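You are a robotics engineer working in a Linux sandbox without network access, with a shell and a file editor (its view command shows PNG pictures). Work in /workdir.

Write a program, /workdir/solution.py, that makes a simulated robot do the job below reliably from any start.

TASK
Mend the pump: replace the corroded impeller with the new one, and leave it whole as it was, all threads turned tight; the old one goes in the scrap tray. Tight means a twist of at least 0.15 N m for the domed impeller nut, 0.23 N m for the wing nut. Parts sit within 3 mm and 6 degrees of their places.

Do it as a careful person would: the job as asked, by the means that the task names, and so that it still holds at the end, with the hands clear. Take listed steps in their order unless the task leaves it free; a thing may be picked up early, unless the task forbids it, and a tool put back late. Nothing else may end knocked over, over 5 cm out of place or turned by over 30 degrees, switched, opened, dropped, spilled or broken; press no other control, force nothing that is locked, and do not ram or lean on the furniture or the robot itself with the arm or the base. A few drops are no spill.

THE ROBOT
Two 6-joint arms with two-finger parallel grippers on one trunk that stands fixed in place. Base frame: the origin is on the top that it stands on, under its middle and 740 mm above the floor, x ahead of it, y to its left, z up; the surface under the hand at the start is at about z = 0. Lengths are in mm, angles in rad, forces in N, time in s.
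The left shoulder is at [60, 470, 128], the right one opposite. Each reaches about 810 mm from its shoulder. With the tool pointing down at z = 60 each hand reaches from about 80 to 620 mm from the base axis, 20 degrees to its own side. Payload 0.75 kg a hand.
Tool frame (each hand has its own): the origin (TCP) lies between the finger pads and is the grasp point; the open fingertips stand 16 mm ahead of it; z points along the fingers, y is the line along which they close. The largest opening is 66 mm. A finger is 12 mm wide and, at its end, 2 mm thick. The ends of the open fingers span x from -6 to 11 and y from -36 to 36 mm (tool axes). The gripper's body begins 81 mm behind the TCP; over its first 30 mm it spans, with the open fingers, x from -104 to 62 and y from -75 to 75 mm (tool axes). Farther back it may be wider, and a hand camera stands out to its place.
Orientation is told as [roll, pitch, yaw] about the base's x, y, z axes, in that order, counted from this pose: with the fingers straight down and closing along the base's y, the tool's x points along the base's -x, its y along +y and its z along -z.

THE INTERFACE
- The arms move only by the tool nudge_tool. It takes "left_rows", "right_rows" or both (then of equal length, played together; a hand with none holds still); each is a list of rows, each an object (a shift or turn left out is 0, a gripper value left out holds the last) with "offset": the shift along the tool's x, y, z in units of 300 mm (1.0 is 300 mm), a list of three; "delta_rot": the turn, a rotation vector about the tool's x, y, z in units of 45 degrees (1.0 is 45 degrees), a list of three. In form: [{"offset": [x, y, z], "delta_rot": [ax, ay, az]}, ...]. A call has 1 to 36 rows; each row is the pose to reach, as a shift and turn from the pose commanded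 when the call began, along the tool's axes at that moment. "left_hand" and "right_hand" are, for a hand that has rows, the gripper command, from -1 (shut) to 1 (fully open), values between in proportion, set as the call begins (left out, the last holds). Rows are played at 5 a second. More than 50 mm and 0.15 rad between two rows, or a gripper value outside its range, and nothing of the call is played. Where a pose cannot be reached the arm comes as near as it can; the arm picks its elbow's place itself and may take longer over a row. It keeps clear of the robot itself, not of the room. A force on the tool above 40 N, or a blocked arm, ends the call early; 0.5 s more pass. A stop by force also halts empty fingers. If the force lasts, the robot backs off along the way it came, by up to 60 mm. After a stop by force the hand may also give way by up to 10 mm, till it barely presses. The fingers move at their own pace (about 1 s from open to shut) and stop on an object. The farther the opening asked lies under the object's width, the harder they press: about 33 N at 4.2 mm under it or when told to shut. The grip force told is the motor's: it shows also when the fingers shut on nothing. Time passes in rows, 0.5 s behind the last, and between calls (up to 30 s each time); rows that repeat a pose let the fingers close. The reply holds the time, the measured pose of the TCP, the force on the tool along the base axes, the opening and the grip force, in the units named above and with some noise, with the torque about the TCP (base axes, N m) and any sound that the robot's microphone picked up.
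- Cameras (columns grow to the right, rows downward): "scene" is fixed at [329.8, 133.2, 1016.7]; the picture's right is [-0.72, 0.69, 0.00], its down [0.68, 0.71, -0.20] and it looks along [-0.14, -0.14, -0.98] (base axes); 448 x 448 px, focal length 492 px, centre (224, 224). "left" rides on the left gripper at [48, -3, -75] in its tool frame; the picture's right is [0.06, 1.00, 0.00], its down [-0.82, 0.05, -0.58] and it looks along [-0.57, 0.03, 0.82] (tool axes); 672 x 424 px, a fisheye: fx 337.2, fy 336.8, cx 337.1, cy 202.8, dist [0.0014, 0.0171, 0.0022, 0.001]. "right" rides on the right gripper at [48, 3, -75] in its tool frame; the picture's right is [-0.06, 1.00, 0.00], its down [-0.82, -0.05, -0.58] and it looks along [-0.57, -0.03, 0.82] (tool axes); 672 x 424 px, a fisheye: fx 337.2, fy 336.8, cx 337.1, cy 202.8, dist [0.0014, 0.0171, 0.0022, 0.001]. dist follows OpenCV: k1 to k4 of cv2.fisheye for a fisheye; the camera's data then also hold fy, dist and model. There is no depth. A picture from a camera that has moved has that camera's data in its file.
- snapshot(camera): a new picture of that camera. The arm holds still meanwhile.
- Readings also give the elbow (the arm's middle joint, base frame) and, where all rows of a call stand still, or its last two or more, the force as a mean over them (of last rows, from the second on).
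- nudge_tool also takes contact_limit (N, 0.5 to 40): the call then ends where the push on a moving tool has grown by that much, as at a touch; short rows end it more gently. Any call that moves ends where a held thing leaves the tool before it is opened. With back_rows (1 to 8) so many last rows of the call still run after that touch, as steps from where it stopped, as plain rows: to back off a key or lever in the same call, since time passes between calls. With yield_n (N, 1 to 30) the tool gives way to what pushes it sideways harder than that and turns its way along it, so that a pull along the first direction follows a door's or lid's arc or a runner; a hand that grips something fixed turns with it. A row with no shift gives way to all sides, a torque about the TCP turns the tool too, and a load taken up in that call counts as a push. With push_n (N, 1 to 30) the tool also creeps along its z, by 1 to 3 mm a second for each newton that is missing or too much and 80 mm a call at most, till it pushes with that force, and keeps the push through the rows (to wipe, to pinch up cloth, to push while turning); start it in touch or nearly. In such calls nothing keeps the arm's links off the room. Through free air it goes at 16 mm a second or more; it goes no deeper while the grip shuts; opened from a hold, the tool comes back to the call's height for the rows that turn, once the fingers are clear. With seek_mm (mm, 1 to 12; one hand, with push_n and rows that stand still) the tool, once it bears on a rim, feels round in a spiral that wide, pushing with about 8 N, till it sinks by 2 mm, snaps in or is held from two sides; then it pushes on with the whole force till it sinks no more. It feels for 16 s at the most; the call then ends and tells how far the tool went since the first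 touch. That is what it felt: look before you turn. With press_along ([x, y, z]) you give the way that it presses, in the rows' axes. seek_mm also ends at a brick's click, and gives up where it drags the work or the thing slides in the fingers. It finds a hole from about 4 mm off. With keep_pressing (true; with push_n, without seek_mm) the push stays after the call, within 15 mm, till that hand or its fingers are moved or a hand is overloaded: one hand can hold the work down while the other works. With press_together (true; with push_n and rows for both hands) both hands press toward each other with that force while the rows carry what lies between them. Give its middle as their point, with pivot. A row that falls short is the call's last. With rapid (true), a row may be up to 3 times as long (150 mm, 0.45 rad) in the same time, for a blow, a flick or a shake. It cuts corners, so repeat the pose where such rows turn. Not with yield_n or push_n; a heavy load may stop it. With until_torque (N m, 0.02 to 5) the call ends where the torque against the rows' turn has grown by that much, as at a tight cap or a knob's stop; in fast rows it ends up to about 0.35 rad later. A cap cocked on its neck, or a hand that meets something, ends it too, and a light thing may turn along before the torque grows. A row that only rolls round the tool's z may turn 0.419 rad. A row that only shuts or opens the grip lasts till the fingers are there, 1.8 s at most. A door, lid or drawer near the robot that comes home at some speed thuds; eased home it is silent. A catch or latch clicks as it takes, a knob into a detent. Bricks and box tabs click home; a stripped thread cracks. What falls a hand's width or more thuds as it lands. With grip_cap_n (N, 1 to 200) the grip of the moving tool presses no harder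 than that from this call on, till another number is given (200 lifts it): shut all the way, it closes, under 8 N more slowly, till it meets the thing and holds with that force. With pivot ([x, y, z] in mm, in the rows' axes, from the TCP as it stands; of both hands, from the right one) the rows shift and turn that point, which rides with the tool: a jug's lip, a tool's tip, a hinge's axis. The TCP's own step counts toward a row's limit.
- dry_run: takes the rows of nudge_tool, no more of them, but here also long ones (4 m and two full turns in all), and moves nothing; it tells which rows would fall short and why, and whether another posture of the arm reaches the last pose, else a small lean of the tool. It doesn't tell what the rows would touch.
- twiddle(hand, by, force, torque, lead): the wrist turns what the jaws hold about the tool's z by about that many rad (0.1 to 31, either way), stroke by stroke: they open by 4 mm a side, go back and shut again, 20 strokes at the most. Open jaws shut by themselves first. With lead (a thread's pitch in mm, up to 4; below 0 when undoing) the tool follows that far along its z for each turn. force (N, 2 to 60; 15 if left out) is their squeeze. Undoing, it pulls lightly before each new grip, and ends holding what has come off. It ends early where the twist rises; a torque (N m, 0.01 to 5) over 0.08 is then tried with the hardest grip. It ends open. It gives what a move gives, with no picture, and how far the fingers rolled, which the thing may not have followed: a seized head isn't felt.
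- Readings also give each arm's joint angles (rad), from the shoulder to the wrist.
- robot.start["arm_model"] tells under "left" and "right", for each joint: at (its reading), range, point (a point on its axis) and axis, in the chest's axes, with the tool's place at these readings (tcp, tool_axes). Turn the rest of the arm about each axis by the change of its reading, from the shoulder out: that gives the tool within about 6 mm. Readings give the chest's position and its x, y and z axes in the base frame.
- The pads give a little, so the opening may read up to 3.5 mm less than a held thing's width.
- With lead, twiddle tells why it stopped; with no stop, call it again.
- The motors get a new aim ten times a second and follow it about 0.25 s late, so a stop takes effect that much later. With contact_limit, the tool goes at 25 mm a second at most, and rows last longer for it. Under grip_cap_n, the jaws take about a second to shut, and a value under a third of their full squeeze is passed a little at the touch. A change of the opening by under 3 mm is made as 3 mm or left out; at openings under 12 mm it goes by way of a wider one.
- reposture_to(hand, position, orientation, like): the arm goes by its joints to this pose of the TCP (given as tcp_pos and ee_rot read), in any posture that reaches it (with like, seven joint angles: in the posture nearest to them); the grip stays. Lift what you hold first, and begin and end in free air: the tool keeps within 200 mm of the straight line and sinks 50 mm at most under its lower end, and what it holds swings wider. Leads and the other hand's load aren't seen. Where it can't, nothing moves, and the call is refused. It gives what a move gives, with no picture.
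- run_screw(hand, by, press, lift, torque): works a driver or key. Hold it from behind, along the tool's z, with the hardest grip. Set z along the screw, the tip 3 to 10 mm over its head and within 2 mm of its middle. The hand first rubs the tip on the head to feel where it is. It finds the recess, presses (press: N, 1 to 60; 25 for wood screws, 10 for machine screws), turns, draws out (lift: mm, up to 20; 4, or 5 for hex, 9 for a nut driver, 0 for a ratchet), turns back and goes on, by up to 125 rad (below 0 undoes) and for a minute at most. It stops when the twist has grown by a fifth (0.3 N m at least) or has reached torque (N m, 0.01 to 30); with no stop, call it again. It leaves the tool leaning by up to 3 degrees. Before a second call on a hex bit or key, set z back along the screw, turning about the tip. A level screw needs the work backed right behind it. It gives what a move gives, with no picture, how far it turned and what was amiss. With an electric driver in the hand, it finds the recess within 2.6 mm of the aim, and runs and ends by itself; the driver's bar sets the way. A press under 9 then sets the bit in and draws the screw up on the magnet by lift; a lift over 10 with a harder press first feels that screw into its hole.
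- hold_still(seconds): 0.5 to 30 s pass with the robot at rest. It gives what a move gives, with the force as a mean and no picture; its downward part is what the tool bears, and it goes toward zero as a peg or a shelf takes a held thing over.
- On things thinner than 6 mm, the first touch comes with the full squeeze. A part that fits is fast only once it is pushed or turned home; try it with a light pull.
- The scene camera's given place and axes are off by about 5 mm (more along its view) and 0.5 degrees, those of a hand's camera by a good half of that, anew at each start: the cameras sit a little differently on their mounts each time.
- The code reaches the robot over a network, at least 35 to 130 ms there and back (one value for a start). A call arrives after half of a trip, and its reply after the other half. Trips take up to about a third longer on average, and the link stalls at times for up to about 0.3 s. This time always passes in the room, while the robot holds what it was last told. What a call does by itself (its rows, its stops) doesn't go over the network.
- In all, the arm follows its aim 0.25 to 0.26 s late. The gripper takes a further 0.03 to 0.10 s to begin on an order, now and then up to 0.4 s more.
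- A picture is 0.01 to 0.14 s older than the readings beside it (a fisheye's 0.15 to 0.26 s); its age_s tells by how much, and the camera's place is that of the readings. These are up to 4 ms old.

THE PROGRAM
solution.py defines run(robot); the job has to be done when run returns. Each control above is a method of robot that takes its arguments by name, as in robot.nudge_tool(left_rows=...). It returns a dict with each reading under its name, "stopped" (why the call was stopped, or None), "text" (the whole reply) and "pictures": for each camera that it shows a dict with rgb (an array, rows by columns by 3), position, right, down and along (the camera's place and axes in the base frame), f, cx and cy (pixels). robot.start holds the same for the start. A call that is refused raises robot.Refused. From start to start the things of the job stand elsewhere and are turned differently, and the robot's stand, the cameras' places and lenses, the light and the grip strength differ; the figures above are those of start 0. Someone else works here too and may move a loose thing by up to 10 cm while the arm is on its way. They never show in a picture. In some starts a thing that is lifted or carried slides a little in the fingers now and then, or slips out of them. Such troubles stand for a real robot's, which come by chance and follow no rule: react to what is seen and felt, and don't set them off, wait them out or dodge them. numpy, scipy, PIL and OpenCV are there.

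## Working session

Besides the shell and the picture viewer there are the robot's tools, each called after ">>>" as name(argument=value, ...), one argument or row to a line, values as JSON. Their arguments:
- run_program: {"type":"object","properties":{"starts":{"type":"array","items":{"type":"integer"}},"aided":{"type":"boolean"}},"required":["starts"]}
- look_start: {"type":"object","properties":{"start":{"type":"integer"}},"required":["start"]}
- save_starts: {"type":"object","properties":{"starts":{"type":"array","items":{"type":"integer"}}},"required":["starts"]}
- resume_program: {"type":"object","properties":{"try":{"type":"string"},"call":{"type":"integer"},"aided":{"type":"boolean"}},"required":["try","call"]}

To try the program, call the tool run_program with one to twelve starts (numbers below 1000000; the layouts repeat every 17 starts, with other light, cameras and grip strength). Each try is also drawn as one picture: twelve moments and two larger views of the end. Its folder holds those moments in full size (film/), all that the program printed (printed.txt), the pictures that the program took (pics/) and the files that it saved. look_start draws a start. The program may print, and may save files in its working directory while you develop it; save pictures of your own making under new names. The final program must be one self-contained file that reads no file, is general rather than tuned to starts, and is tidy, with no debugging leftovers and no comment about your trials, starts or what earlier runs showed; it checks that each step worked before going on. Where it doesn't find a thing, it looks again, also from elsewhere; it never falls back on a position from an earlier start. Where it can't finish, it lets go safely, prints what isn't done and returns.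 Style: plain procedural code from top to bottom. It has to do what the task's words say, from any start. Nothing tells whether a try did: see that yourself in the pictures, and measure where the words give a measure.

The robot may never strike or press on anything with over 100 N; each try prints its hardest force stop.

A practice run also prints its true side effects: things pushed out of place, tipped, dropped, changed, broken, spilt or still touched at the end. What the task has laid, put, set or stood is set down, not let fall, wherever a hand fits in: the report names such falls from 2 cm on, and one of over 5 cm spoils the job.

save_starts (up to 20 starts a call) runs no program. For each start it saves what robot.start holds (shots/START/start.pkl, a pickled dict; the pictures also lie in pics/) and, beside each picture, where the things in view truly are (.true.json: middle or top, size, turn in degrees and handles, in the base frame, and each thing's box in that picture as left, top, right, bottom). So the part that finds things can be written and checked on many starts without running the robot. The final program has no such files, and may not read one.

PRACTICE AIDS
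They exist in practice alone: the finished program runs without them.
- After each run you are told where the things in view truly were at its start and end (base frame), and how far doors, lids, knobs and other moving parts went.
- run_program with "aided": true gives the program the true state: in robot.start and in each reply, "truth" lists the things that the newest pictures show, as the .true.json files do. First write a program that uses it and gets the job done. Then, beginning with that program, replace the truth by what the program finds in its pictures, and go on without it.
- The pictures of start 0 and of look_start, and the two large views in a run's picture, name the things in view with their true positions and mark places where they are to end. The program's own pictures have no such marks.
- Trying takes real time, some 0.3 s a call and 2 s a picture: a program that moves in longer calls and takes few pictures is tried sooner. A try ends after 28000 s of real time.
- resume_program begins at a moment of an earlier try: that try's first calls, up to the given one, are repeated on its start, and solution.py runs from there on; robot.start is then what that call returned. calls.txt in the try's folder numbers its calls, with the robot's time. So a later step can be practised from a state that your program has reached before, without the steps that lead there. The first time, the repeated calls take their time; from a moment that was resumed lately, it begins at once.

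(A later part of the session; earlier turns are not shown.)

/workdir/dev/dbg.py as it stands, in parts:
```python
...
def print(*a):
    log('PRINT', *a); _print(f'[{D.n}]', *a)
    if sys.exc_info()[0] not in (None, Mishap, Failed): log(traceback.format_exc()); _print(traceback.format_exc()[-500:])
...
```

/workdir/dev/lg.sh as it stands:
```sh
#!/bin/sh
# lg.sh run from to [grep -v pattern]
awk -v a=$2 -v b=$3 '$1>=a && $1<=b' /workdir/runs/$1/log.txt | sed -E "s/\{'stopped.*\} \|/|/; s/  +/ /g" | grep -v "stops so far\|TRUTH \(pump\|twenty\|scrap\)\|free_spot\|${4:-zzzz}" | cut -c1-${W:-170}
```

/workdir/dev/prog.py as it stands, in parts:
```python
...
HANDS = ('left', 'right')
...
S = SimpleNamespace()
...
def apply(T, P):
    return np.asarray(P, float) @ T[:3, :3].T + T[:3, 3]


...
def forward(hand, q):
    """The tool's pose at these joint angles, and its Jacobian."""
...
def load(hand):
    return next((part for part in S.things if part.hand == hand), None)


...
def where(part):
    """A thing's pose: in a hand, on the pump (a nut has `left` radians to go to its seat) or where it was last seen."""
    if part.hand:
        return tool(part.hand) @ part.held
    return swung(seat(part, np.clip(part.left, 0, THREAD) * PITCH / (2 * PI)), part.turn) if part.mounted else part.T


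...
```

```bash
cd /workdir/dev; sed -n 330,688p core.py
```

```text
    i, j = np.arange(len(uv)), merit.argmax(1) + 1
    a, b, c = m[i, j - 1], m[i, j], m[i, j + 1]
    weight = np.where(merit.max(1) > 0, np.minimum(b / 12, 1), 0)
    return np.where(weight > 0, s[j] + 0.25 * (a - c) / np.minimum(a - 2 * b + c, -1e-6), 0), weight


def refine(pic, T, thing, spread, sigmas=(3, 2, 1.5, 1, 1, 1), about=None):
    """Fit the pose T (in the camera's axes) of a thing to the picture's edges; spread is its doubt about the pose `about`."""
    c = thing.middle
    prior = inv(np.diag(np.square(spread)) if np.ndim(spread) == 1 else spread)
    back = inv(T if about is None else about)
    steps = np.diag([1e-2] * 3 + [1e-4] * 3)
    for sigma in sigmas:
        M = in_view(pic, T, thing)
        if len(M) < 12:
            return SimpleNamespace(T=T, score=0.0, count=0, merit=0.0)
        uv, n, _ = drawn(pic, T, M)
        off, weight = nearest_edges(pic, uv, n, sigma)
        J = np.array([((project(pic, apply(T @ twist(e, c), M[:, :3])) - uv) * n).sum(1) / e.sum() for e in steps]).T
        x0, x = untwist(back @ T, c), np.zeros(6)
        for _ in range(5):
            w = 0.5 * weight / (1 + ((off - J @ x) / (0.5 * sigma)) ** 2) / sigma ** 2
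            info = J.T @ (J * w[:, None])
            x = np.linalg.solve(info + prior, J.T @ (w * off) - prior @ x0)
        T = T @ twist(x, c)
    distinct = np.unique(np.round(uv * norm(apply(T, c)) / pic.f[0]), axis=0, return_index=True)[1]
    match = (np.sqrt(weight) * np.exp(-0.5 * ((off - J @ x) / 0.7) ** 2))[distinct].sum()
    match += 0.6 * sum(grain(pic)[v, u] @ way for (u, v), way in strokes(pic, T, in_view(pic, T, thing, facing_flutes)))
    return SimpleNamespace(T=T, score=match / len(distinct), count=len(M), merit=match - 0.25 * len(distinct), info=info, edges=M)


def best_shifts(pic, T, thing, reach, keep=1):
    """Slide a thing's outline over the picture: the best matches, each as (merit, pose)."""
    M = np.vstack([in_view(pic, T, thing), in_view(pic, T, thing, facing_flutes)])
    if len(M) < 12:
        return []
    some, size = M[::1 + len(M) // 200], 2 * reach + 1
    padded = cv2.copyMakeBorder(grain(pic), reach, reach, reach, reach, cv2.BORDER_CONSTANT)
    merit = sum(padded[v:v + size, u:u + size] @ way for (u, v), way in strokes(pic, T, some)) / len(some)
    out, middle = [], apply(T, thing.middle)
    for _ in range(keep):
        v, u = np.unravel_index(merit.argmax(), merit.shape)
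        ray = sight(pic, project(pic, middle) + [u - reach, v - reach])[0]
        out.append((merit[v, u] * np.sqrt(len(M)), frame(ray * norm(middle) - middle) @ T))
        merit[max(v - 4, 0):v + 5, max(u - 4, 0):u + 5] = -1
    return out


def search(pic, guesses, thing, reach, spread, tries=4):
    """The best fit of a thing near any of the guessed poses (in the camera's axes)."""
    found = sorted((m for T in guesses for m in best_shifts(pic, T, thing, reach, 2)), key=lambda m: -m[0])
    fits = [refine(pic, T, thing, spread, (4, 3, 2, 1.5, 1, 1, 1)) for _, T in found[:tries]]
    return max(fits, key=lambda f: f.merit, default=SimpleNamespace(T=guesses[0], score=0.0, count=0, merit=0.0))


# ---------------------------------------------------------------- the arms
# S.x holds, for each arm, six joint offsets, two sags and six errors of the camera's mount; then the pump's x, y and yaw.

def forward(hand, q):
    """The tool's pose at these joint angles, and its Jacobian."""
    arm = S.arms[hand]
    T, axes = S.chest, []
    for axis, point, turn in zip(arm.axes, arm.points, q - arm.at):
        axes.append((T[:3, :3] @ axis, apply(T, point)))
        T = T @ twist(np.r_[0, 0, 0, axis * turn], point)
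    T = T @ arm.tool
    a, p = np.array(axes).transpose(1, 0, 2)
    return T, np.hstack([np.cross(a, T[:3, 3] - p), a]).T


def read_joints(hand):
    """Joint angles from the pose reading, which is finer than the joints' own."""
    goal = read_pose(hand)
    q = np.array(S.now[hand + '_joint angles'])[JOINTS]
    weights = np.array([1, 1, 1, 100, 100, 100])
    for _ in range(3):
        T, J = forward(hand, q)
        J = J * weights[:, None]
        q = q + np.linalg.solve(J.T @ J + 100 * np.eye(6), J.T @ (gap(T, goal) * weights))
    return q


def read_pose(hand):
    return frame(S.now[hand + '_tcp_pos'], Rotation.from_euler('xyz', S.now[hand + '_ee_rot']).as_matrix() @ DOWN)


def true_pose(hand, q, x):
    """The tool's pose and Jacobian at these readings, with the joints' offsets and sag."""
    own = x[14 * HANDS.index(hand):]
    q = q + own[:6]
    lever = forward(hand, q)[1][2, 1:3] / 400
    return forward(hand, q + np.r_[0, own[6:8] * lever, 0, 0, 0])


def mount(hand, x):
    return twist(x[14 * HANDS.index(hand) + 8:][:6], S.arms[hand].mount[:3, 3]) @ S.arms[hand].mount


def camera_pose(pic, x):
    read = pic.told @ inv(S.arms[pic.hand].mount)
    return true_pose(pic.hand, pic.q, x)[0] @ inv(forward(pic.hand, pic.q)[0]) @ read @ mount(pic.hand, x)


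def tool(hand):
    return true_pose(hand, S.arms[hand].q, S.x)[0]


def pump_pose(x=None):
    x = S.x if x is None else x
    return upright([x[28], x[29], 0], x[30])


def foresee(expect, c):
    """How the pose expect(x) changes with the calibration, as twists about c."""
    T = expect(S.x)
    back = inv(T)
    steps = np.diag(np.where(np.diag(S.P) > 0.1, 1e-2, 1e-4))
    return T, np.array([untwist(back @ expect(S.x + e), c) / e.sum() for e in steps]).T


def learn(expect, fit, c, slack):
    """Take a fitted pose into the calibration (an iterated Kalman step)."""
    noise = inv(fit.info + np.diag([1e-3] * 3 + [1.0] * 3)) + np.diag(np.square(slack))
    before = S.x
    for _ in range(2):
        T, H = foresee(expect, c)
        gain = S.P @ H.T @ inv(H @ S.P @ H.T + noise)
        S.x = before + gain @ (untwist(inv(T) @ fit.T, c) + H @ (S.x - before))
    S.P = S.P - gain @ H @ S.P


def solve_arm(hand, goal, q):
    """The readings at which the tool truly stands at the goal, going on from q; None if that leads too near a joint's limit."""
    low, high = S.arms[hand].limits.T
    low, high = np.minimum(low + [0.04, 0.04, 0.17, 0.04, 0.04, 0.04], q - 0.001), np.maximum(high - 0.04, q + 0.001)
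    for _ in range(25):
        T, J = true_pose(hand, q, S.x)
        miss = gap(T, goal)
        if norm(miss[:3]) < 0.02 and norm(miss[3:]) < 1e-4:
            return q if ((q > low) & (q < high)).all() else None
        step = np.linalg.lstsq(J, miss, rcond=None)[0]
        q = q + step * min(1, 0.4 / np.abs(step).max())
    return None


def call(control, **arguments):
    reply = getattr(S.robot, control)(**arguments)
    S.now.update(reply)
    for hand in HANDS:
        S.arms[hand].q = read_joints(hand)
    return reply


def as_row(T):
    return {'offset': (T[:3, 3] / 300).tolist(), 'delta_rot': (rotvec(T[:3, :3]) / (PI / 4)).tolist()}


def nudge(hand, rows, aim, opening=None, **options):
    """Play rows that end at the joint angles `aim`, and check that the hand got through and still has its load."""
    if opening is not None:
        options[hand + '_hand'] = float(np.clip(opening / 33 - 1, -1, 1))
    reply = call('nudge_tool', **{hand + '_rows': rows}, **options)
    S.arms[hand].aim = aim
    stopped = reply['stopped'] or next((key for key in reply if 'out of reach' in key), None)
    if stopped:
        lose_aim(hand)
    check_load(hand)
    if stopped:
        raise Mishap(stopped)
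    return reply


def send(hand, aims, **options):
    """Command these joint angles in turn, with rows put in where a step would be too long."""
    arm = S.arms[hand]
    steps = [arm.aim]
    for aim in aims:
        step = gap(forward(hand, steps[-1])[0], forward(hand, aim)[0])
        steps += list(np.linspace(steps[-1], aim, int(max(norm(step[:3]) / 45, norm(step[3:]) / 0.14)) + 2)[1:])
    for i in range(1, len(steps), 36):
        back, some = inv(forward(hand, arm.aim)[0]), steps[i:i + 36]
        reply = nudge(hand, [as_row(back @ forward(hand, aim)[0]) for aim in some], some[-1], **options)
    return reply


def play(hand, path, free=True, **options):
    """Lead the joints through a path, each commanded ahead by its droop and friction, and learn these from where they end."""
    arm = S.arms[hand]
    start, last, aims, side = arm.q, arm.q, [arm.aim], np.zeros(6)
    for point in path:
        going = np.abs(point - last) > 0.0007
        side, last = np.where(going, np.sign(point - last), side), np.where(going, point, last)
        aims.append(np.where(going, point + arm.lead[:, 0] + side * arm.lead[:, 1], aims[-1]))
    reply = send(hand, aims[1:], **options)
    if free and norm(forward(hand, arm.q)[1][:3] @ (arm.aim - arm.q - arm.lead[:, 0])) > 25:
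        if norm(reply[hand + '_wrist_force']) < 10:
            aim_anew(hand)
        raise Mishap(f'the {hand} hand does not get where it is sent')
    arm.doubt[:, 0, 0] += 3e-4 ** 2 + (0.008 * np.abs(arm.q - start)[:5].max()) ** 2
    for j in np.flatnonzero(side) if free else []:
        H = np.array([1, side[j]])
        gain = arm.doubt[j] @ H / (H @ arm.doubt[j] @ H + 1.3e-3 ** 2)
        arm.lead[j] += gain * (arm.aim[j] - arm.q[j] - H @ arm.lead[j])
        arm.doubt[j] -= np.outer(gain, H @ arm.doubt[j])
    arm.lead[:, 1] = np.clip(arm.lead[:, 1], 0.3 * FRICTION, 1.8 * FRICTION)
    return reply


def relax(hand, rows=1, **options):
    """Command the pose that the hand has, so that it presses on nothing."""
    arm = S.arms[hand]
    return send(hand, [arm.q + arm.lead[:, 0]] * rows, **options)


def lose_aim(hand):
    """After a stop the commanded pose is known only roughly."""
    arm = S.arms[hand]
    arm.aim = arm.q + arm.lead[:, 0]
    arm.doubt[:, 0, 0] += 0.01 ** 2


def aim_anew(hand):
    """Command the present pose outright, so that the commanded pose is known again."""
    arm, aim = S.arms[hand], S.arms[hand].q
    call('reposture_to', hand=hand, position=S.now[hand + '_tcp_pos'], orientation=S.now[hand + '_ee_rot'], like=S.now[hand + '_joint angles'])
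    arm.lead[:, 0] = aim - arm.q
    lose_aim(hand)


def route(hand, goal, step, start=None, q=None):
    """Joint angles along the straight way to the goal, rolling whichever way the wrist allows; None if there is none."""
    start = tool(hand) if start is None else start
    q = S.arms[hand].q if q is None else q
    D = start[:3, :3].T @ goal[:3, :3]
    roll = np.arctan2(D[1, 0] - D[0, 1], D[0, 0] + D[1, 1])
    tip = rotvec(D @ rot([0, 0, -roll]))
    shift = goal[:3, 3] - start[:3, 3]
    for roll in (roll, roll - np.copysign(2 * PI, roll)):
        n = int(max(norm(shift) / step, np.hypot(norm(tip), roll) / 0.11)) + 1
        path = [q]
        for s in np.arange(1, n + 1) / n:
            between = frame(start[:3, 3] + s * shift, start[:3, :3] @ rot(s * tip) @ rot([0, 0, s * roll]))
            path.append(solve_arm(hand, between, path[-1]))
            if path[-1] is None:
                break
        else:
            return path[1:]
    return None


def move(hand, goal, step=30.0, **options):
    """Go straight to the goal."""
    path = route(hand, goal, step)
    if path is None:
        raise Mishap(f'the {hand} arm cannot reach {goal[:3, 3].round()}')
    return play(hand, path + path[-1:] * (2 if len(path) > 1 else 1), **options)


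def trim(hand, goal, deep, point=(0, 0, 15)):
    """Correct until a point of the tool is over its goal, and within `deep` of its height. The fine part falls to few joints, as each one sticks."""
    arm = S.arms[hand]
    for slack in (0, 0, 0.1, 0.2, 0.4, 0.6, 0.8):
        T, J = true_pose(hand, arm.q, S.x)
        miss, low = apply(goal, point) - apply(T, point), deep + 1.5 * slack
        if norm(S.now[hand + '_wrist_force']) > 16:
            return
        if norm(miss[:2]) > 3.5 or abs(miss[2]) > 5 or norm(gap(T, goal)[3:]) > 0.03:
            move(hand, goal, 8)
        elif norm(miss[:2]) > 0.6 + slack or abs(miss[2]) > low:
            joints = [3, 4, 1][:2 + int(abs(miss[2]) > low)]
            swing = (J[:3] + np.cross(J[3:].T, T[:3, :3] @ point).T)[:len(joints), joints]
            step = np.zeros(6)
            step[joints] = np.linalg.solve(swing.T @ swing + 100 * np.eye(len(joints)), swing.T @ miss[:len(joints)])
            play(hand, [arm.q + 0.8 * step] * 2)
        else:
            return


def spin(hand):
    """Which way the last joint turns when the tool rolls forward."""
    T, J = forward(hand, S.arms[hand].q)
    return np.sign(J[3:, 5] @ T[:3, 2])


def roll(hand, angle, pitch=0.0, step=0.39, wait=0, **options):
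    """Roll the tool about its z, following a thread of this pitch; a positive angle screws in."""
    arm = S.arms[hand]
    n = int(abs(angle) / step) + 1
    lead = pitch / (2 * PI)
    rows = [{'offset': [0, 0, a * lead / 300], 'delta_rot': [0, 0, a * 4 / PI]} for a in np.arange(1, n + 1) * angle / n]
    goal = forward(hand, arm.aim)[0] @ upright([0, 0, angle * lead], angle)
    aim = arm.aim + [0, 0, 0, 0, 0, spin(hand) * angle]
    for _ in range(2):
        T, J = forward(hand, aim)
        aim = aim + np.linalg.solve(J, gap(T, goal))
    return nudge(hand, [{}] * wait + rows, aim, **options)


def wake(robot):
    S.robot, S.now, S.arms = robot, dict(robot.start), {}
    S.chest = frame(np.round(S.now['chest position']), squared(np.array(S.now['chest axes']).T))
    for hand in HANDS:
        model = S.now['arm_model'][hand]
        axes, points, at, limits = (np.array(model[k], float)[JOINTS] for k in ('axis', 'point', 'at', 'range'))
        S.arms[hand] = SimpleNamespace(axes=axes / norm(axes, axis=1)[:, None], points=points, at=at, limits=limits,
                                       q=at, aim=at, lead=np.c_[np.zeros(6), FRICTION],
                                       doubt=np.array([np.diag([0.01, 0.3 * f]) ** 2 for f in FRICTION]),
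                                       tool=frame(model['tcp'], squared(np.array(model['tool_axes']).T)),
                                       mount=inv(read_pose(hand)) @ picture(S.now['pictures'][hand]).told)
        S.arms[hand].q = S.arms[hand].aim = read_joints(hand)
    S.x, S.dice = np.zeros(31), np.random.default_rng(0)
    S.P = np.diag(np.square(2 * [0.015, 0.015, 0.02, 0.05, 0.05, 0.06, 0.01, 0.01, 2.5, 2.5, 2.5, 0.005, 0.005, 0.005] + [30, 30, 0.2]))
    S.calibrated = {hand: calibrate_mount(picture(S.now['pictures'][hand], hand)) for hand in HANDS}


def calibrate_mount(pic):
    """Find how the camera sits on the hand from the outline of the open fingers."""
    fingers = finger_edges(pic.width)
    pic.blocks = []
    fit = search(pic, [frame([0, 0, dz]) @ inv(pic.mount) for dz in (-4, 0, 4)], fingers, 22, [3, 3, 3, 0.006, 0.006, 0.006])
    if fit.score > 0.6:
        learn(lambda x: inv(mount(pic.hand, x)), fit, fingers.middle, [0.1, 0.1, 0.1, 0.002, 0.002, 0.002])
    return fit.score > 0.6


# ---------------------------------------------------------------- the parts
# The pump's frame: origin on the bench under the shaft, x along the studs, y toward the outlet.

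STUD = 58.0
BOLTS = [(a * 55, b * 50.2) for a in (-1, 1) for b in (-1, 1)]
MOTOR = shape([loop(corners(-66.5, 66.5, -61.7, 61.7), z, 24) for z in (0, 6)] + [lozenge(85)[::2]]
              + [loop(arc(c, 6.8, 0, 6, -PI / 6, 11 * PI / 6)[:, :2], 12.2, 2) for c in BOLTS],
              [prism(corners(-66.5, 66.5, -61.7, 61.7), -5, 6, -0.3), drum(O, 44, 6, 85), prism(lozenge(0)[::4], 85, 96),
               prism(corners(-19, 19, -61, -40), 28, 72)], middle=(0, 0, 125))
CASING = shape([lozenge(28.7), arc(O, 17.6, 56.5, 50), arc(O, 13.9, 56.5, 44), loop(corners(-3.1, 3.1, -43.6, -30), 29.8, 4)],
               [prism(lozenge(0)[::4], 0, 6), prism(lozenge(0)[::4], 25.5, 28.7), drum(O, 42, 0, 28.7), drum(O, 17.6, 28, 56.5),
                prism(corners(-10, 10, 40, 66), 5, 25), drum((STUD, 0), 9, 0, 31), drum((-STUD, 0), 9, 0, 31)],
               [(0, 0, 17.6, 31, 55)], (0, 0, 40))
WING_HUB = shape([arc(O, 8.4, 10.0, 24)], [drum(O, 8.5, 0, 10), prism(corners(-17, 17, -2, 2), 4, 22)], middle=(0, 0, 10))
STUDS = [(STUD, 0), (-STUD, 0)]
FLANGE = shape([lozenge(96, 41.6, 10.8), arc(O, 41.3, 96, 80), arc(O, 35.45, 97.6, 80)] + [arc(c, 2.9, 138.1, 12) for c in STUDS],
               [drum(c, 4, 96, 137.3, -0.3) for c in STUDS], [(*c, 4, 98, 137) for c in STUDS])
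SHAFT = shape([arc(O, 13.6, 107.2, 30), arc(O, 6.1, 125.7, 20), arc(O, 2.9, 137.5, 12)],
              [drum(O, 6.1, 96, 125.7, -0.3), drum(O, 4, 96, 136.7, -0.3)], [(0, 0, 6.1, 108, 124.7), (0, 0, 4, 127.7, 136.5)])
EAR = [(5.8, 10.0), (12.3, 21.9), (16.8, 20.7), (16.7, 12.3), (10.9, 4.2)]
WING_NUT = shape([arc(O, r, z, n) for r, n in ((8.3, 40), (4.2, 24)) for z in (0, 10)]
                 + [repeated(chain([(x, y, z) for x, z in EAR], 7), 2) for y in (-1.65, 1.65)]
                 + [repeated(line((x, -1.65, z), (x, 1.65, z), 3), 2) for x, z in EAR[1:4]],
                 [drum(O, 8.3, 0, 10, -0.3)] + [solid([(s * x, y, z) for x, z in EAR for y in (-1.65, 1.65)], -0.3) for s in (-1, 1)],
                 [(0, 0, 8.3, 0, 10)], (0, 0, 10))
DOMED_NUT = shape([arc(O, 10.0, 0, 40), arc(O, 4.2, 0, 44), arc(O, 10.1, 12.8, 40), arc(O, 8.6, 16.6, 40), arc(O, 8, 19, 4)],
                  [drum(O, 10.1, 0, 12.8, -0.3), drum(O, 8.6, 12, 16.6, -0.3)], [(0, 0, 10.1, 0, 12.8)], (0, 0, 10),
                  repeated(line((10.1, 0, 1.5), (10.1, 0, 12.5), 6), 36))
VANE = np.array([(12.0, 0.25, 10.3), (16.55, 4.35, 10.3), (19.45, 11.85, 10.3), (18.05, 19.6, 10.3)])
KEYWAY = shape([chain([(x, y, 20.3) for x, y in ((6, 3), (8.4, 3), (8.4, 0), (8.4, -3), (6, -3))], 5)], middle=(0, 0, 20))
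BORE = np.vstack([KEYWAY.edges, arc(O, 6.7, 20.3, 24, 0.46, 2 * PI - 0.46)])
IMPELLER = shape([arc(O, 27.55, 3, 70), arc(O, 27.55, 0, 70), arc(O, 11.2, 20.3, 44), BORE, BORE * [1, 1, 0, 1, 1, 1]]
                 + [repeated(chain(VANE, 4) + s * np.pad(np.cross(chain(VANE, 4)[:, 3:], [0, 0, 1.2]), ((0, 0), (0, 3))), 6) for s in (-1, 1)],
                 [drum(O, 11.2, 0, 20.3, -0.3), drum(O, 27.55, 0, 3, -0.3)], [(0, 0, 11.2, 10, 20)], (0, 0, 10))
```

```bash
cd /workdir/dev; cat s96.py; echo ------; cat s97.py; echo -----; cat x60.py; echo ----; cat x50.py; cat build.sh; cat dbg.py | head -150
```

```text
from o2 import *
import re
out,st=pickle.load(open('/workdir/runs/106_start449/dry.pkl','rb')); vars(S).update(st)
print({h:(shoulder(h), apply(S.chest,S.arms[h].points)) for h in HANDS})
good,bad=[],[]
for hand,path,text in out:
    if 'every row' in text: good+= [(hand,q) for q in path[-3:]]
    elif "robot's body" in text.split(';')[0]:
        k=int(re.search(r'\(row (\d+)',text).group(1)); bad.append((hand,path[k-1],float(re.search(r'short by ([\d.]+)',text).group(1)),k,len(path)))
        good+=[(hand,q) for q in path[max(k-3,0):k-1]]
print(len(out),len(good),len(bad))
pickle.dump((good,bad),open('/tmp/gb.pkl','wb'))
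def pts(hand,r,top): return bulk((*shoulder(hand)[:2],r,top))
def feat(hand,q):
    T=forward(hand,q)[0]; w=wrist(hand,T)-shoulder(hand)
    return [norm(w[:2]),w[2],norm(w),q[2],clearance(T,66,pts(hand,60,170)),distances(T,66,pts(hand,1,170)).min(initial=300)]
G=np.array([feat(h,q) for h,q in good]); B=np.array([feat(h,q)+[s] for h,q,s,_,_ in bad])
np.set_printoptions(precision=1,suppress=True,linewidth=200,threshold=100000)
print('good pct\n',np.percentile(G,[0,1,5,25,50,75,95,99,100],axis=0)); print('bad pct\n',np.percentile(B,[0,1,5,25,50,75,95,99,100],axis=0))
------
from o2 import *
from scipy.optimize import minimize
out,st=pickle.load(open('/workdir/runs/106_start449/dry.pkl','rb')); vars(S).update(st)
good,bad=pickle.load(open('/tmp/gb.pkl','rb'))
np.set_printoptions(precision=1,suppress=True,linewidth=200)
Ts=[(h,forward(h,q)[0],q) for h,q in good]+[(h,forward(h,q)[0],q) for h,q,*_ in bad]; y=np.r_[np.zeros(len(good)),np.ones(len(bad))]
C=np.array([apply(inv(T),shoulder(h)) for h,T,q in Ts])
im=np.full((700,1400,3),255,np.uint8)
for c,b in sorted(zip(C.tolist(),y),key=lambda a:a[1]):
    col=(0,0,255) if b else (180,160,120)
    if -170<c[2]<-40: cv2.circle(im,(int(350+c[0]*1.3),int(350-c[1]*1.3)),3,col,-1)
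    cv2.circle(im,(int(750+np.hypot(c[0],c[1])*2),int(200-c[2]*1.5)),2,col,-1)
cv2.line(im,(0,350),(700,350),0); cv2.line(im,(350,0),(350,700),0); cv2.line(im,(750,200),(1400,200),0); cv2.line(im,(750,0),(750,700),0)
cv2.imwrite('/tmp/m.png',im)
W=np.array([norm(wrist(h,T)-shoulder(h)) for h,T,q in Ts])
for lim in (190,200,210,220,230,240,250,270): print(lim,'bad caught',(W[y==1]<lim).mean().round(2),'good lost',(W[y==0]<lim).mean().round(2))
for (h,T,q),c,b,w in zip(Ts,C,y,W):
    if b and (np.hypot(*c[:2])>175): print(h,c,q*57.3,w.round(),T[:3,3])
-----

def run(robot):
    wake(robot); list_things(); S.robot_bulk = robot_bulk()
    for hand in HANDS: travel(hand, home(hand))
    dice = np.random.default_rng(1); out = []
    for k in range(700):
        hand = HANDS[k % 2]; arm = S.arms[hand]; side = np.sign(shoulder(hand)[1])
        for _ in range(200):
            a, r = dice.uniform(-1.9, 0.9) * side, dice.uniform(110, 260)
            T = downward(shoulder(hand) * [1, 1, 0] + [r * np.cos(a), r * np.sin(a), dice.uniform(18, 90)], dice.uniform(-PI, PI)) @ frame(R=rot([0, dice.uniform(-1, 1) * dice.choice([0, 0.5, 1]), 0]))
            if clearance(T, 42, S.robot_bulk) < 2 or not np.isfinite(unease(hand, T, 42, S.robot_bulk, np.zeros((0, 3)))): continue
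            up = route(hand, at_height(T, 230), 200)
            down = up and route(hand, T, 40, at_height(T, 230), up[-1])
            if down: break
        else: continue
        path = (up[::-1][::max(1, len(up) // 6)][::-1] + down)
        back = inv(forward(hand, arm.aim)[0])
        try: r = S.robot.dry_run(**{hand + '_rows': [as_row(back @ forward(hand, q)[0]) for q in path]})
        except Exception as e: r = {'text': 'refused ' + str(e)}
        out.append((hand, path, r['text']))
        if k < 12: _print(k, len(path), r['text'][:400])
    pickle.dump((out, {k: v for k, v in vars(S).items() if k not in ('robot', 'now')}), open('dry.pkl', 'wb'))
----
RESUME = ('099_start385', 444)
LAST = 9
#!/bin/sh
# build.sh [dbg [experiment]]
cd /workdir
cat dev/core.py dev/main.py > dev/prog.py
if [ -n "$1" ]; then cat dev/prog.py dev/dbg.py $2 > solution.py; else cp dev/prog.py solution.py; fi


# ---------------------------------------------------------------- debugging (never in the final program)
import pickle, sys, time, traceback
np.set_printoptions(precision=1, suppress=True, linewidth=190)
RESUME = None
D = SimpleNamespace(n=0, truth={}, step=-1, depth=0, pics=0, verbose=0, last=None)
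_print = print
_log = open('log.txt', 'a', buffering=1)
def log(*a): _print(f"{D.n:4d} {S.now['t']:6.1f} " + '  ' * D.depth, *a, file=_log)
def print(*a):
    log('PRINT', *a); _print(f'[{D.n}]', *a)
    if sys.exc_info()[0] not in (None, Mishap, Failed): log(traceback.format_exc()); _print(traceback.format_exc()[-500:])
def pose_text(T): return f'{T[:3, 3]} yaw {np.degrees(heading(T)):.1f} lean {np.degrees(np.arccos(min(abs(T[2, 2]), 1))):.1f}'
def text_of(a):
    if isinstance(a, SimpleNamespace): return getattr(a, 'name', None) or (f'pic{getattr(a, "n", "")}' if hasattr(a, 'rgb') else 'ns')
    if isinstance(a, np.ndarray): return pose_text(a) if a.shape == (4, 4) else str(a)
    if isinstance(a, (list, tuple, set)): return '[' + ', '.join(map(text_of, a)) + ']' if len(a) < 4 else f'[{len(a)}]'
    if isinstance(a, float): return f'{a:.2f}'
    if isinstance(a, dict): return ''
    return getattr(a, '__name__', None) or str(a)
def show(h):
    r = S.now
    return f"{h[0]} {pose_text(tool(h))} q6 {S.arms[h].q[5]:.2f} F {r[h+'_wrist_force']} T {r[h+'_torque']} w {r[h+'_width']} g {r[h+'_gripper_force']}"
def note_truth(reply):
    for t in reply.get('truth', []):
        if 'centre' not in t: continue
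        v = (*t['centre'], t['yaw'], t.get('tilt'))
        known = D.truth.setdefault(t['name'], [])
        if v not in known[-3:]:
            known.append(v); log('      TRUTH', t['name'], v)
class Counted:
    def __init__(self, robot): self.robot, self.start, self.Refused = robot, robot.start, robot.Refused
    def __getattr__(self, name):
        def f(**a):
            r = getattr(self.robot, name)(**a); D.n += 1
            pickle.dump((D.n, name, a, {k: v for k, v in r.items() if k not in ('pictures', 'text')}), open('replies.pkl', 'ab'))
            note_truth(r)
            more = [l for l in r['text'].split('\n') if not l.startswith(('t:', 'left', 'right', 'chest', 'stops so far'))] if name != 'snapshot' else []
            if r.get('stopped') or more: log('      !!', r.get('stopped'), more)
            return r
        return f
_wake, _list_things, _persist, _snapshot, _search, _run = wake, list_things, persist, snapshot, search, run
def wake(robot):
    if RESUME: robot.start['pictures'] = pickle.load(open('/workdir/dev/startpics.pkl', 'rb'))
    _wake(Counted(robot)); note_truth(robot.start)
def list_things():
    _list_things()
    if RESUME:
        f = open(f'/workdir/runs/{RESUME[0]}/states.pkl', 'rb')
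        while True:
            n, step, st = pickle.load(f)
            if n == RESUME[1]: break
        fresh = [vars(t) for t in S.things]
        st.setdefault('scenes', [None]); st.setdefault('dice', S.dice); vars(S).update(st); [vars(a).setdefault('grip', 0) for a in S.arms.values()]; D.n, D.skip = n, RESUME[2] if len(RESUME) > 2 else step
        for t, f in zip(S.things, fresh):
            vars(t).update({k: v for k, v in f.items() if k not in ('T', 'hand', 'held', 'lost', 'left', 'mounted', 'turn', 'tried') or k not in vars(t)})
def persist(step, *a):
    if step is overview: return S.scenes[-1] if RESUME and D.step < D.skip else _persist(step)
    D.step += 1
    if RESUME and D.step < D.skip: return
    if RESUME and D.step == D.skip and S.scenes[0] is None:
        import glob
        first = overview_plain(); first.rgb = cv2.imread(sorted(glob.glob(f'/workdir/runs/{RESUME[0]}/pics/0*_scene.png'))[1])[:, :, ::-1]
        first.tones = cv2.GaussianBlur(16 * np.sqrt(first.rgb.astype(np.float32) + 4), (0, 0), 0.7)
        keep = [(t.mounted, t.left) for t in S.things]; S.casing.mounted = True
        fit = fit_near(first, pump_shape(), [pump_pose()], 26, [12, 12, 8, 0.005, 0.005, 0.01]); first.pose = pump_pose() @ inv(fit.T)
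        for t, k in zip(S.things, keep): t.mounted, t.left = k
        S.scenes = [first]; S.scenes.append(overview())
    if RESUME and D.step == D.skip and 'prepare' in globals(): prepare()
    if D.step >= globals().get('LAST', 99): raise SystemExit
    pickle.dump((D.n, D.step, {k: v for k, v in vars(S).items() if k not in ('robot', 'now')}), open('states.pkl', 'ab'))
    log(f'======== step {D.step}', step.__name__, *map(text_of, a), f'cpu {time.process_time():.0f}')
    return _persist(step, *a)
def overview_plain(): return snapshot('scene')
def snapshot(camera):
    pic = _snapshot(camera); pic.n = D.n
    pickle.dump({k: v for k, v in vars(pic).items() if k not in ('tones', 'grain', 'rgb', 'tints')} | dict(x=S.x.copy(), t=S.now['t']), open('pics.pkl', 'ab'))
    return pic
def search(pic, guesses, thing, reach, spread, tries=4):
    fit = _search(pic, guesses, thing, reach, spread, tries); D.last = fit
    name = next((k for k, v in globals().items() if v is thing), 'pump')
    log(f'  fit {name} pic{getattr(pic, "n", "")} score {fit.score:.2f} n {fit.count} {pose_text(pic.pose @ fit.T)} off {untwist(inv(guesses[0]) @ fit.T, thing.middle) * [1, 1, 1, 57, 57, 57] if len(guesses) == 1 else ""}')
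    if fit.count: pickle.dump((getattr(pic, 'n', 0), name, fit.T, fit.edges, fit.score), open('fits.pkl', 'ab'))
    return fit
def traced(name, enter=True, after=None):
    inner = globals()[name]
    def outer(*a, **k):
        if enter: log('>', name, *map(text_of, a)); D.depth += 1
        try: r = inner(*a, **k)
        finally: D.depth -= enter
        if after: log('<' if enter else '-', name, *([] if enter else map(text_of, a)), '=>', text_of(r), after(*a))
        return r
    outer.__name__ = name
    globals()[name] = outer
for _n in ('hunt', 'inspect', 'take', 'set_down', 'put_aside', 'unscrew', 'run_down', 'tighten_dome', 'back_off', 'release', 'hover', 'drag_out'): traced(_n)
for _n in ('newcomers', 'plan', 'plan_drag', 'free_spot', 'target_now', 'sweep', 'back_on_pump', 'see_loose', 'find', 'keyed_side'): traced(_n, False, lambda *a: '')
for _n in ('travel', 'press', 'comes_away'): traced(_n, False, lambda h, *a: '| ' + show(h))
traced('trim', False, lambda h, goal, w, p=(0, 0, 15): f'| miss {gap(tool(h) @ frame(p), goal @ frame(p)) * [1, 1, 1, 57, 57, 57]}')
traced('shut_on', False, lambda h, *a: show(h))
traced('stroke', False, lambda p, *a: f'left {p.left / PI:.2f}pi ' + show(S.main))
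traced('line_up', True, lambda p, *a: pose_text(inv(seat(p)) @ where(p)))
def run(robot):
    try: _run(robot)
    except SystemExit: pass
    except Exception:
        log(traceback.format_exc()); _print(traceback.format_exc()[-600:])
    pickle.dump((D.n, 99, {k: v for k, v in vars(S).items() if k not in ('robot', 'now')}), open('states.pkl', 'ab'))
    _print(f"end t {S.now['t']} calls {D.n} cpu {time.process_time():.0f}")
```

```bash
cd /workdir/dev; cat > s98.py <<'E'
from o2 import *
import re, collections
out,st=pickle.load(open('/workdir/runs/106_start449/dry.pkl','rb')); vars(S).update(st)
c=collections.Counter(re.sub(r'[-\d.]+','#',t)[:330] for _,_,t in out)
for k,v in c.most_common(8): print(v,k)
good,bad=pickle.load(open('/tmp/gb.pkl','rb'))
Ts=[(h,forward(h,q)[0],q) for h,q in good]+[(h,forward(h,q)[0],q) for h,q,*_ in bad]; y=np.r_[np.zeros(len(good)),np.ones(len(bad))]>0
print(len(good),len(bad), apply(S.chest,S.arms['left'].points), S.arms['left'].axes)
from scipy.optimize import differential_evolution
base={h:apply(S.chest,S.arms[h].points[0]) for h in HANDS}
P=np.array([T[:3,3]-[*base[h][:2],0] for h,T,q in Ts]); R=np.array([T[:3,:3] for h,T,q in Ts])
def dist(p):
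    z0,z1,a,b,ox=p[:5]
    d=np.inf
    for s in np.linspace(a,b,8):
        X=P+R@np.array([ox,0,s])
        d=np.minimum(d,np.sqrt(X[:,0]**2+X[:,1]**2+(X[:,2]-np.clip(X[:,2],z0,z1))**2))
    return d
def loss(p):
    m=(dist(p)-p[5])/3
    return np.log1p(np.exp(np.clip(np.where(y,m,-m),-30,30))).clip(0,4).sum()
r=differential_evolution(loss,[(-50,100),(0,200),(-250,0),(-150,20),(-60,40),(60,200)],maxiter=40,popsize=10,seed=1)
print(r.x.round(1),r.fun); d=dist(r.x)
print('bad pct',np.percentile(d[y],[0,5,25,50,75,90,95,99,100]).round(),'good',np.percentile(d[~y],[0,1,2,5,10,25,50]).round())
E
timeout 200 python3 s98.py
```

```text
539 every row is in reach
29 right hand would fall short: row # (row #: the arm would meet the robot's body; short by # mm and # rad; no clear posture reaches the last pose from here; it does with the tool turned by [#, #, #] rad about the base axes)
22 left hand would fall short: row # (row #: the arm would meet the robot's body; short by # mm and # rad; no clear posture reaches the last pose from here; it does with the tool turned by [#, #, #] rad about the base axes)
15 right hand would fall short: row #, #, #, #, #, #, # (row #: joint # at its end (# is at the shoulder); short by # mm and # rad; another posture of the arm reaches the last pose)
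13 right hand would fall short: row #, #, #, #, #, # (row #: joint # at its end (# is at the shoulder); short by # mm and # rad; another posture of the arm reaches the last pose)
11 left hand would fall short: row #, #, #, #, #, # (row #: joint # at its end (# is at the shoulder); short by # mm and # rad; another posture of the arm reaches the last pose)
11 left hand would fall short: row #, # (row #: the arm would meet the robot's body; short by # mm and # rad; no clear posture reaches the last pose from here)
9 left hand would fall short: row #, #, #, #, #, #, # (row #: joint # at its end (# is at the shoulder); short by # mm and # rad; another posture of the arm reaches the last pose)
1795 89 [[ 59.81 470.02  80.  ]
 [ 59.81 470.02 128.  ]
 [131.06 346.25 398.5 ]
 [225.23 182.39 463.9 ]
 [272.36 100.51 496.6 ]
 [271.26 102.41 391.8 ]] [[ 0.    0.   -1.  ]
 [ 0.87  0.5   0.  ]
 [ 0.87  0.5   0.  ]
 [-0.47  0.82 -0.33]
 [ 0.87  0.5  -0.  ]
 [ 0.01 -0.02  1.  ]]
[  -2.6   45.8 -250.   -56.4   -8.9  174.8] 135.9790937189587
bad pct [143. 156. 165. 172. 176. 180. 182. 183. 188.] good [155. 171. 176. 184. 192. 209. 234.]
```

```bash
cd /workdir/dev; for k in 449 453 459; do grep "==== step" ../runs/105_start$k/log.txt; done; W=200 ./lg.sh 105_start459 560 640 'fit ' | head -70
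```

```text
   0    0.0  ======== step 0 survey cpu 1
  26   82.0  ======== step 1 lay_aside wing nut cpu 22
 117  251.3  ======== step 2 lay_aside wing nut cpu 25
 191  408.7  ======== step 3 lay_aside casing cpu 28
 219  452.5  ======== step 4 lay_aside domed nut cpu 35
 309  603.7  ======== step 5 scrap corroded impeller cpu 38
 339  647.2  ======== step 6 push_on new impeller cpu 41
 393  733.5  ======== step 7 screw_on domed nut cpu 47
 493  895.3  ======== step 8 clear_away cpu 69
   0    0.0  ======== step 0 survey cpu 1
  26   83.2  ======== step 1 lay_aside wing nut cpu 22
 115  246.8  ======== step 2 lay_aside wing nut cpu 26
 190  395.9  ======== step 3 lay_aside casing cpu 31
 216  435.3  ======== step 4 lay_aside domed nut cpu 34
 289  574.9  ======== step 5 scrap corroded impeller cpu 37
 319  615.4  ======== step 6 push_on new impeller cpu 40
 347  660.7  ======== step 7 screw_on domed nut cpu 43
 452  830.8  ======== step 8 push_on casing cpu 47
 488  880.4  ======== step 9 screw_on wing nut cpu 50
 504  908.3  ======== step 10 clear_away cpu 56
   0    0.0  ======== step 0 survey cpu 1
  26   81.7  ======== step 1 lay_aside wing nut cpu 22
 105  240.7  ======== step 2 lay_aside wing nut cpu 26
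 176  392.2  ======== step 3 lay_aside casing cpu 32
 198  428.6  ======== step 4 lay_aside domed nut cpu 36
 271  574.3  ======== step 5 scrap corroded impeller cpu 38
 300  617.3  ======== step 6 push_on new impeller cpu 41
 332  665.8  ======== step 7 screw_on domed nut cpu 44
 457  871.2  ======== step 8 push_on casing cpu 48
 494  924.3  ======== step 9 screw_on wing nut cpu 51
 589 1092.5  ======== step 10 screw_on wing nut cpu 57
 633 1248.7  ======== step 11 clear_away cpu 72
 564 1054.7 - trim right [136.6 -11.4 147.2] yaw 135.0 lean 0.0 1.00 => None | miss [ 0. 1.6 0.1 0.8 -0.2 0.8]
 565 1056.3 - shut_on right 15.70 => None r [137.2 -12.1 147.3] yaw 134.2 lean 0.6 q6 -0.98 F [0.0, 1.4, 0.2] T [0.1, -0.1, -0.01] w 15.4 g 32.7
 566 1056.3 TRUTH wing nut (140.0, -12.0, 139.0, 135.0, 0)
 566 1058.7 - stroke wing nut 3.15 => 0.01 left 0.97pi r [135.2 -9.9 146.7] yaw -45.5 lean 0.3 q6 2.16 F [0.5, 4.5, 0.5] T [0.03, 0.01, 0.01] w 15.7 g 33.3
 568 1063.9 - shut_on right 15.70 => None r [136.8 -11.8 146.9] yaw 133.5 lean 0.5 q6 -0.97 F [0.4, 0.3, -0.3] T [0.08, -0.09, 0.02] w 15.4 g 33.4
 569 1063.9 TRUTH wing nut (140.0, -12.0, 138.0, -11.0, 0)
 569 1065.9 - stroke wing nut 2.56 => 0.03 left 0.16pi r [135.2 -10.8 146.4] yaw -12.3 lean 0.5 q6 1.58 F [0.3, 2.8, -0.9] T [0.09, 0.1, 0.03] w 15.7 g 32.8
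 570 1065.9 TRUTH wing nut (140.0, -12.0, 138.0, -18.0, 0)
 570 1067.0 - stroke wing nut 0.12 0.12 => 0.02 left 0.12pi r [135.2 -10.7 146.3] yaw -19.4 lean 0.4 q6 1.70 F [-0.6, 3.2, 0.0] T [0.17, 0.06, 0.02] w 15.7 g 33.2
 571 1067.0 TRUTH wing nut (234.0, -338.0, 11.0, -116.0, 0)
 571 1067.0 TRUTH wing nut (140.0, -12.0, 138.0, -25.0, 0)
 571 1068.0 - stroke wing nut 0.12 0.12 => 0.08 left 0.08pi r [135.2 -10.6 146.3] yaw -26.3 lean 0.4 q6 1.82 F [0.1, 2.8, -0.1] T [0.07, 0.07, 0.08] w 15.7 g 32.7
 572 1068.0 TRUTH wing nut (140.0, -12.0, 138.0, -32.0, 0)
 572 1069.0 - stroke wing nut 0.12 0.12 => 0.07 left 0.04pi r [135.3 -10.5 146.3] yaw -33.1 lean 0.5 q6 1.94 F [-0.9, 2.9, 0.5] T [0.1, 0.07, 0.07] w 15.7 g 33.0
 573 1069.0 TRUTH wing nut (140.0, -12.0, 138.0, -38.0, 0)
 573 1070.0 - stroke wing nut 0.12 0.12 => 0.09 left 0.01pi r [135.4 -10.4 146.3] yaw -40.0 lean 0.4 q6 2.06 F [-0.5, 2.9, -0.2] T [0.1, 0.03, 0.09] w 15.7 g 32.8
 574 1070.0 TRUTH wing nut (234.0, -338.0, 11.0, -116.0, 0)
 574 1070.0 TRUTH wing nut (140.0, -12.0, 138.0, -45.0, 0)
 574 1071.0 - stroke wing nut 0.12 0.12 => 0.13 left -0.03pi r [135.5 -10.3 146.2] yaw -46.6 lean 0.4 q6 2.18 F [1.2, 3.0, 0.3] T [-0.11, 0.07, 0.13] w 15.7 g 32.8
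 576 1076.2 - shut_on right 15.70 => None r [136.8 -11.6 146.4] yaw 133.9 lean 0.6 q6 -0.97 F [-0.2, 0.2, -0.2] T [0.05, -0.11, 0.01] w 15.4 g 33.7
 577 1076.2 TRUTH wing nut (140.0, -12.0, 138.0, -51.0, 0)
 577 1077.2 - stroke wing nut 0.12 0.12 => 0.18 left -0.07pi r [136.8 -11.7 146.4] yaw 127.5 lean 0.6 q6 -0.86 F [-1.0, -0.7, 0.6] T [0.24, -0.14, 0.18] w 15.4 g 32.9
 578 1077.2 TRUTH wing nut (140.0, -12.0, 138.0, -54.0, 0)
 578 1078.3 - stroke wing nut 0.12 0.12 => 0.17 left -0.11pi r [137. -12.1 146.4] yaw 120.9 lean 0.7 q6 -0.75 F [0.7, 0.2, 0.7] T [0.11, 0.0, 0.17] w 15.7 g 33.5
 579 1078.3 TRUTH wing nut (234.0, -338.0, 11.0, -116.0, 0)
 579 1078.3 TRUTH wing nut (140.0, -12.0, 138.0, -56.0, 0)
 579 1079.3 - stroke wing nut 0.12 0.12 => 0.26 left -0.15pi r [137. -12.6 146.5] yaw 114.2 lean 1.0 q6 -0.63 F [-0.7, -3.0, 0.4] T [0.01, -0.12, 0.26] w 15.7 g 33.0
 580 1079.3 TRUTH wing nut (140.0, -12.0, 138.0, -58.0, 0)
 580 1080.3 - stroke wing nut 0.12 0.12 => 0.15 left -0.18pi r [137.1 -13.3 146.5] yaw 106.8 lean 1.1 q6 -0.50 F [-2.6, -5.4, 2.8] T [0.08, -0.13, 0.15] w 15.4 g 33.1
 581 1081.4 - stroke wing nut 0.12 0.12 => 0.25 left -0.22pi r [137. -14.1 146.6] yaw 100.2 lean 1.3 q6 -0.39 F [-1.0, -4.9, 0.5] T [0.0, -0.02, 0.25] w 15.4 g 32.8
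 582 1081.4 TRUTH wing nut (140.0, -12.0, 138.0, -62.0, 0)
 582 1082.4 - stroke wing nut 0.12 0.12 => 0.36 left -0.26pi r [136.7 -14.5 146.6] yaw 93.7 lean 1.4 q6 -0.27 F [-2.3, -4.9, 1.2] T [-0.07, 0.11, 0.36] w 15.4 g 33.2
 583 1082.4 TRUTH wing nut (234.0, -338.0, 11.0, -116.0, 0)
 583 1082.4 TRUTH wing nut (140.0, -12.0, 138.0, -68.0, 0)
 583 1083.4 - stroke wing nut 0.12 0.12 => 0.49 left -0.30pi r [136.1 -14.4 146.6] yaw 86.6 lean 1.5 q6 -0.15 F [-0.7, -4.3, 3.0] T [-0.05, 0.23, 0.49] w 15.4 g 32.7
 586 1086.8 - back_on_pump pic586 wing nut => True 
 587 1088.2 - travel left [310.1 399.5 320. ] yaw -0.0 lean 0.0 => None | l [309.9 399.8 319.6] yaw 0.0 lean 0.3 q6 0.26 F [-0.2, -0.4, -1.4] T [-0.02, -0.02, -0.04] w 42.3 g 0.1
 588 1092.5 - travel right [ 309.9 -399.5 320. ] yaw -0.0 lean 0.0 => None | r [ 307.1 -400.4 320.6] yaw 0.1 lean 1.3 q6 0.22 F [-0.8, -0.2, -2.1] T [-0.03, -0.01, -0.02] w 42.3 g 0.1
 589 1092.5 ======== step 10 screw_on wing nut cpu 57
 589 1092.5 - plan wing nut right None => [ns, 0.89] 
 589 1092.5 > take wing nut right ns
 590 1097.1 - travel right [ 230.7 -338.5 70. ] yaw 65.0 lean 0.0 42 => None | r [ 231.9 -336. 71. ] yaw 65.4 lean 0.6 q6 -0.51 F [0.6, 0.3, 0.8] T [0.03, 0.0, -0.01] w 42.3 g 0.0
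 591 1097.1 - see_loose pic591 wing nut => True 
 592 1097.1 TRUTH wing nut (208.0, -433.0, 11.0, -118.0, 0)
 592 1102.4 - travel right [ 229.7 -338.6 36.8] yaw 65.4 lean 0.0 42 => None | r [ 230. -337.3 37.8] yaw 65.6 lean 0.1 q6 -0.53 F [0.1, 0.3, 1.0] T [-0.05, 0.0, -0.03] w 42.3 g 0.0
 593 1102.4 - see_loose pic593 wing nut => False 
 593 1102.4 PRINT Mishap: the wing nut is not where it was.
 593 1102.4 > back_off
 595 1107.0 > hunt wing nut
 596 1108.0 - travel left [310.1 399.5 320. ] yaw -0.0 lean 0.0 => None | l [310.1 399.7 319.9] yaw 0.1 lean 0.2 q6 0.25 F [-0.3, -0.6, 1.1] T [0.02, -0.02, 0.0] w 42.3 g 0.0
 597 1112.1 - travel right [ 309.9 -399.5 320. ] yaw -0.0 lean 0.0 => None | r [ 309.5 -401.5 318.8] yaw 0.0 lean 0.7 q6 0.22 F [-2.2, 0.0, -1.5] T [-0.01, 0.01, 0.02] w 54.5 g 0.1
 598 1112.1 - newcomers wing nut => [[ 206. -433.6 10. ]] 
 598 1112.1 > inspect wing nut
 599 1115.6 - travel right [ 206. -433.6 68. ] yaw 30.0 lean 0.0 42 => None | r [ 208. -431.7 67.7] yaw 30.1 lean 0.2 q6 -0.32 F [0.0, 0.0, 1.1] T [-0.03, 0.01, 0.03] w 42.3 g 0.1
 600 1115.6 - see_loose pic600 wing nut => True 
 600 1115.6 - plan wing nut right None => [ns, 6.33] 
 600 1115.6 > take wing nut right ns
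 601 1126.1 - travel right [ 203.9 -433.3 68.1] yaw -118.1 lean 0.0 42 => None | r [ 202.6 -432.5 68.8] yaw -118.3 lean 0.6 q6 2.26 F [-0.2, -0.5, 0.5] T [-0.03, 0.01, -0.04] w 42.3 g 0.1
 602 1126.1 - see_loose pic602 wing nut => True 
 603 1129.6 PRINT Mishap: right hand out of reach, approached as far as the arm can.
 603 1129.6 > back_off
 605 1134.1 - plan wing nut right None => [ns, 7.37] 
 605 1134.1 > take wing nut right ns
 606 1141.5 PRINT Mishap: right hand out of reach, approached as far as the arm can.
 606 1141.5 > back_off
 608 1146.0 - plan wing nut right None => [ns, 7.64] 
 608 1146.0 > take wing nut right ns
 609 1153.3 PRINT Mishap: right hand out of reach, approached as far as the arm can.
 609 1153.3 > back_off
 611 1157.8 - plan wing nut right None => [ns, 9.37] 
```

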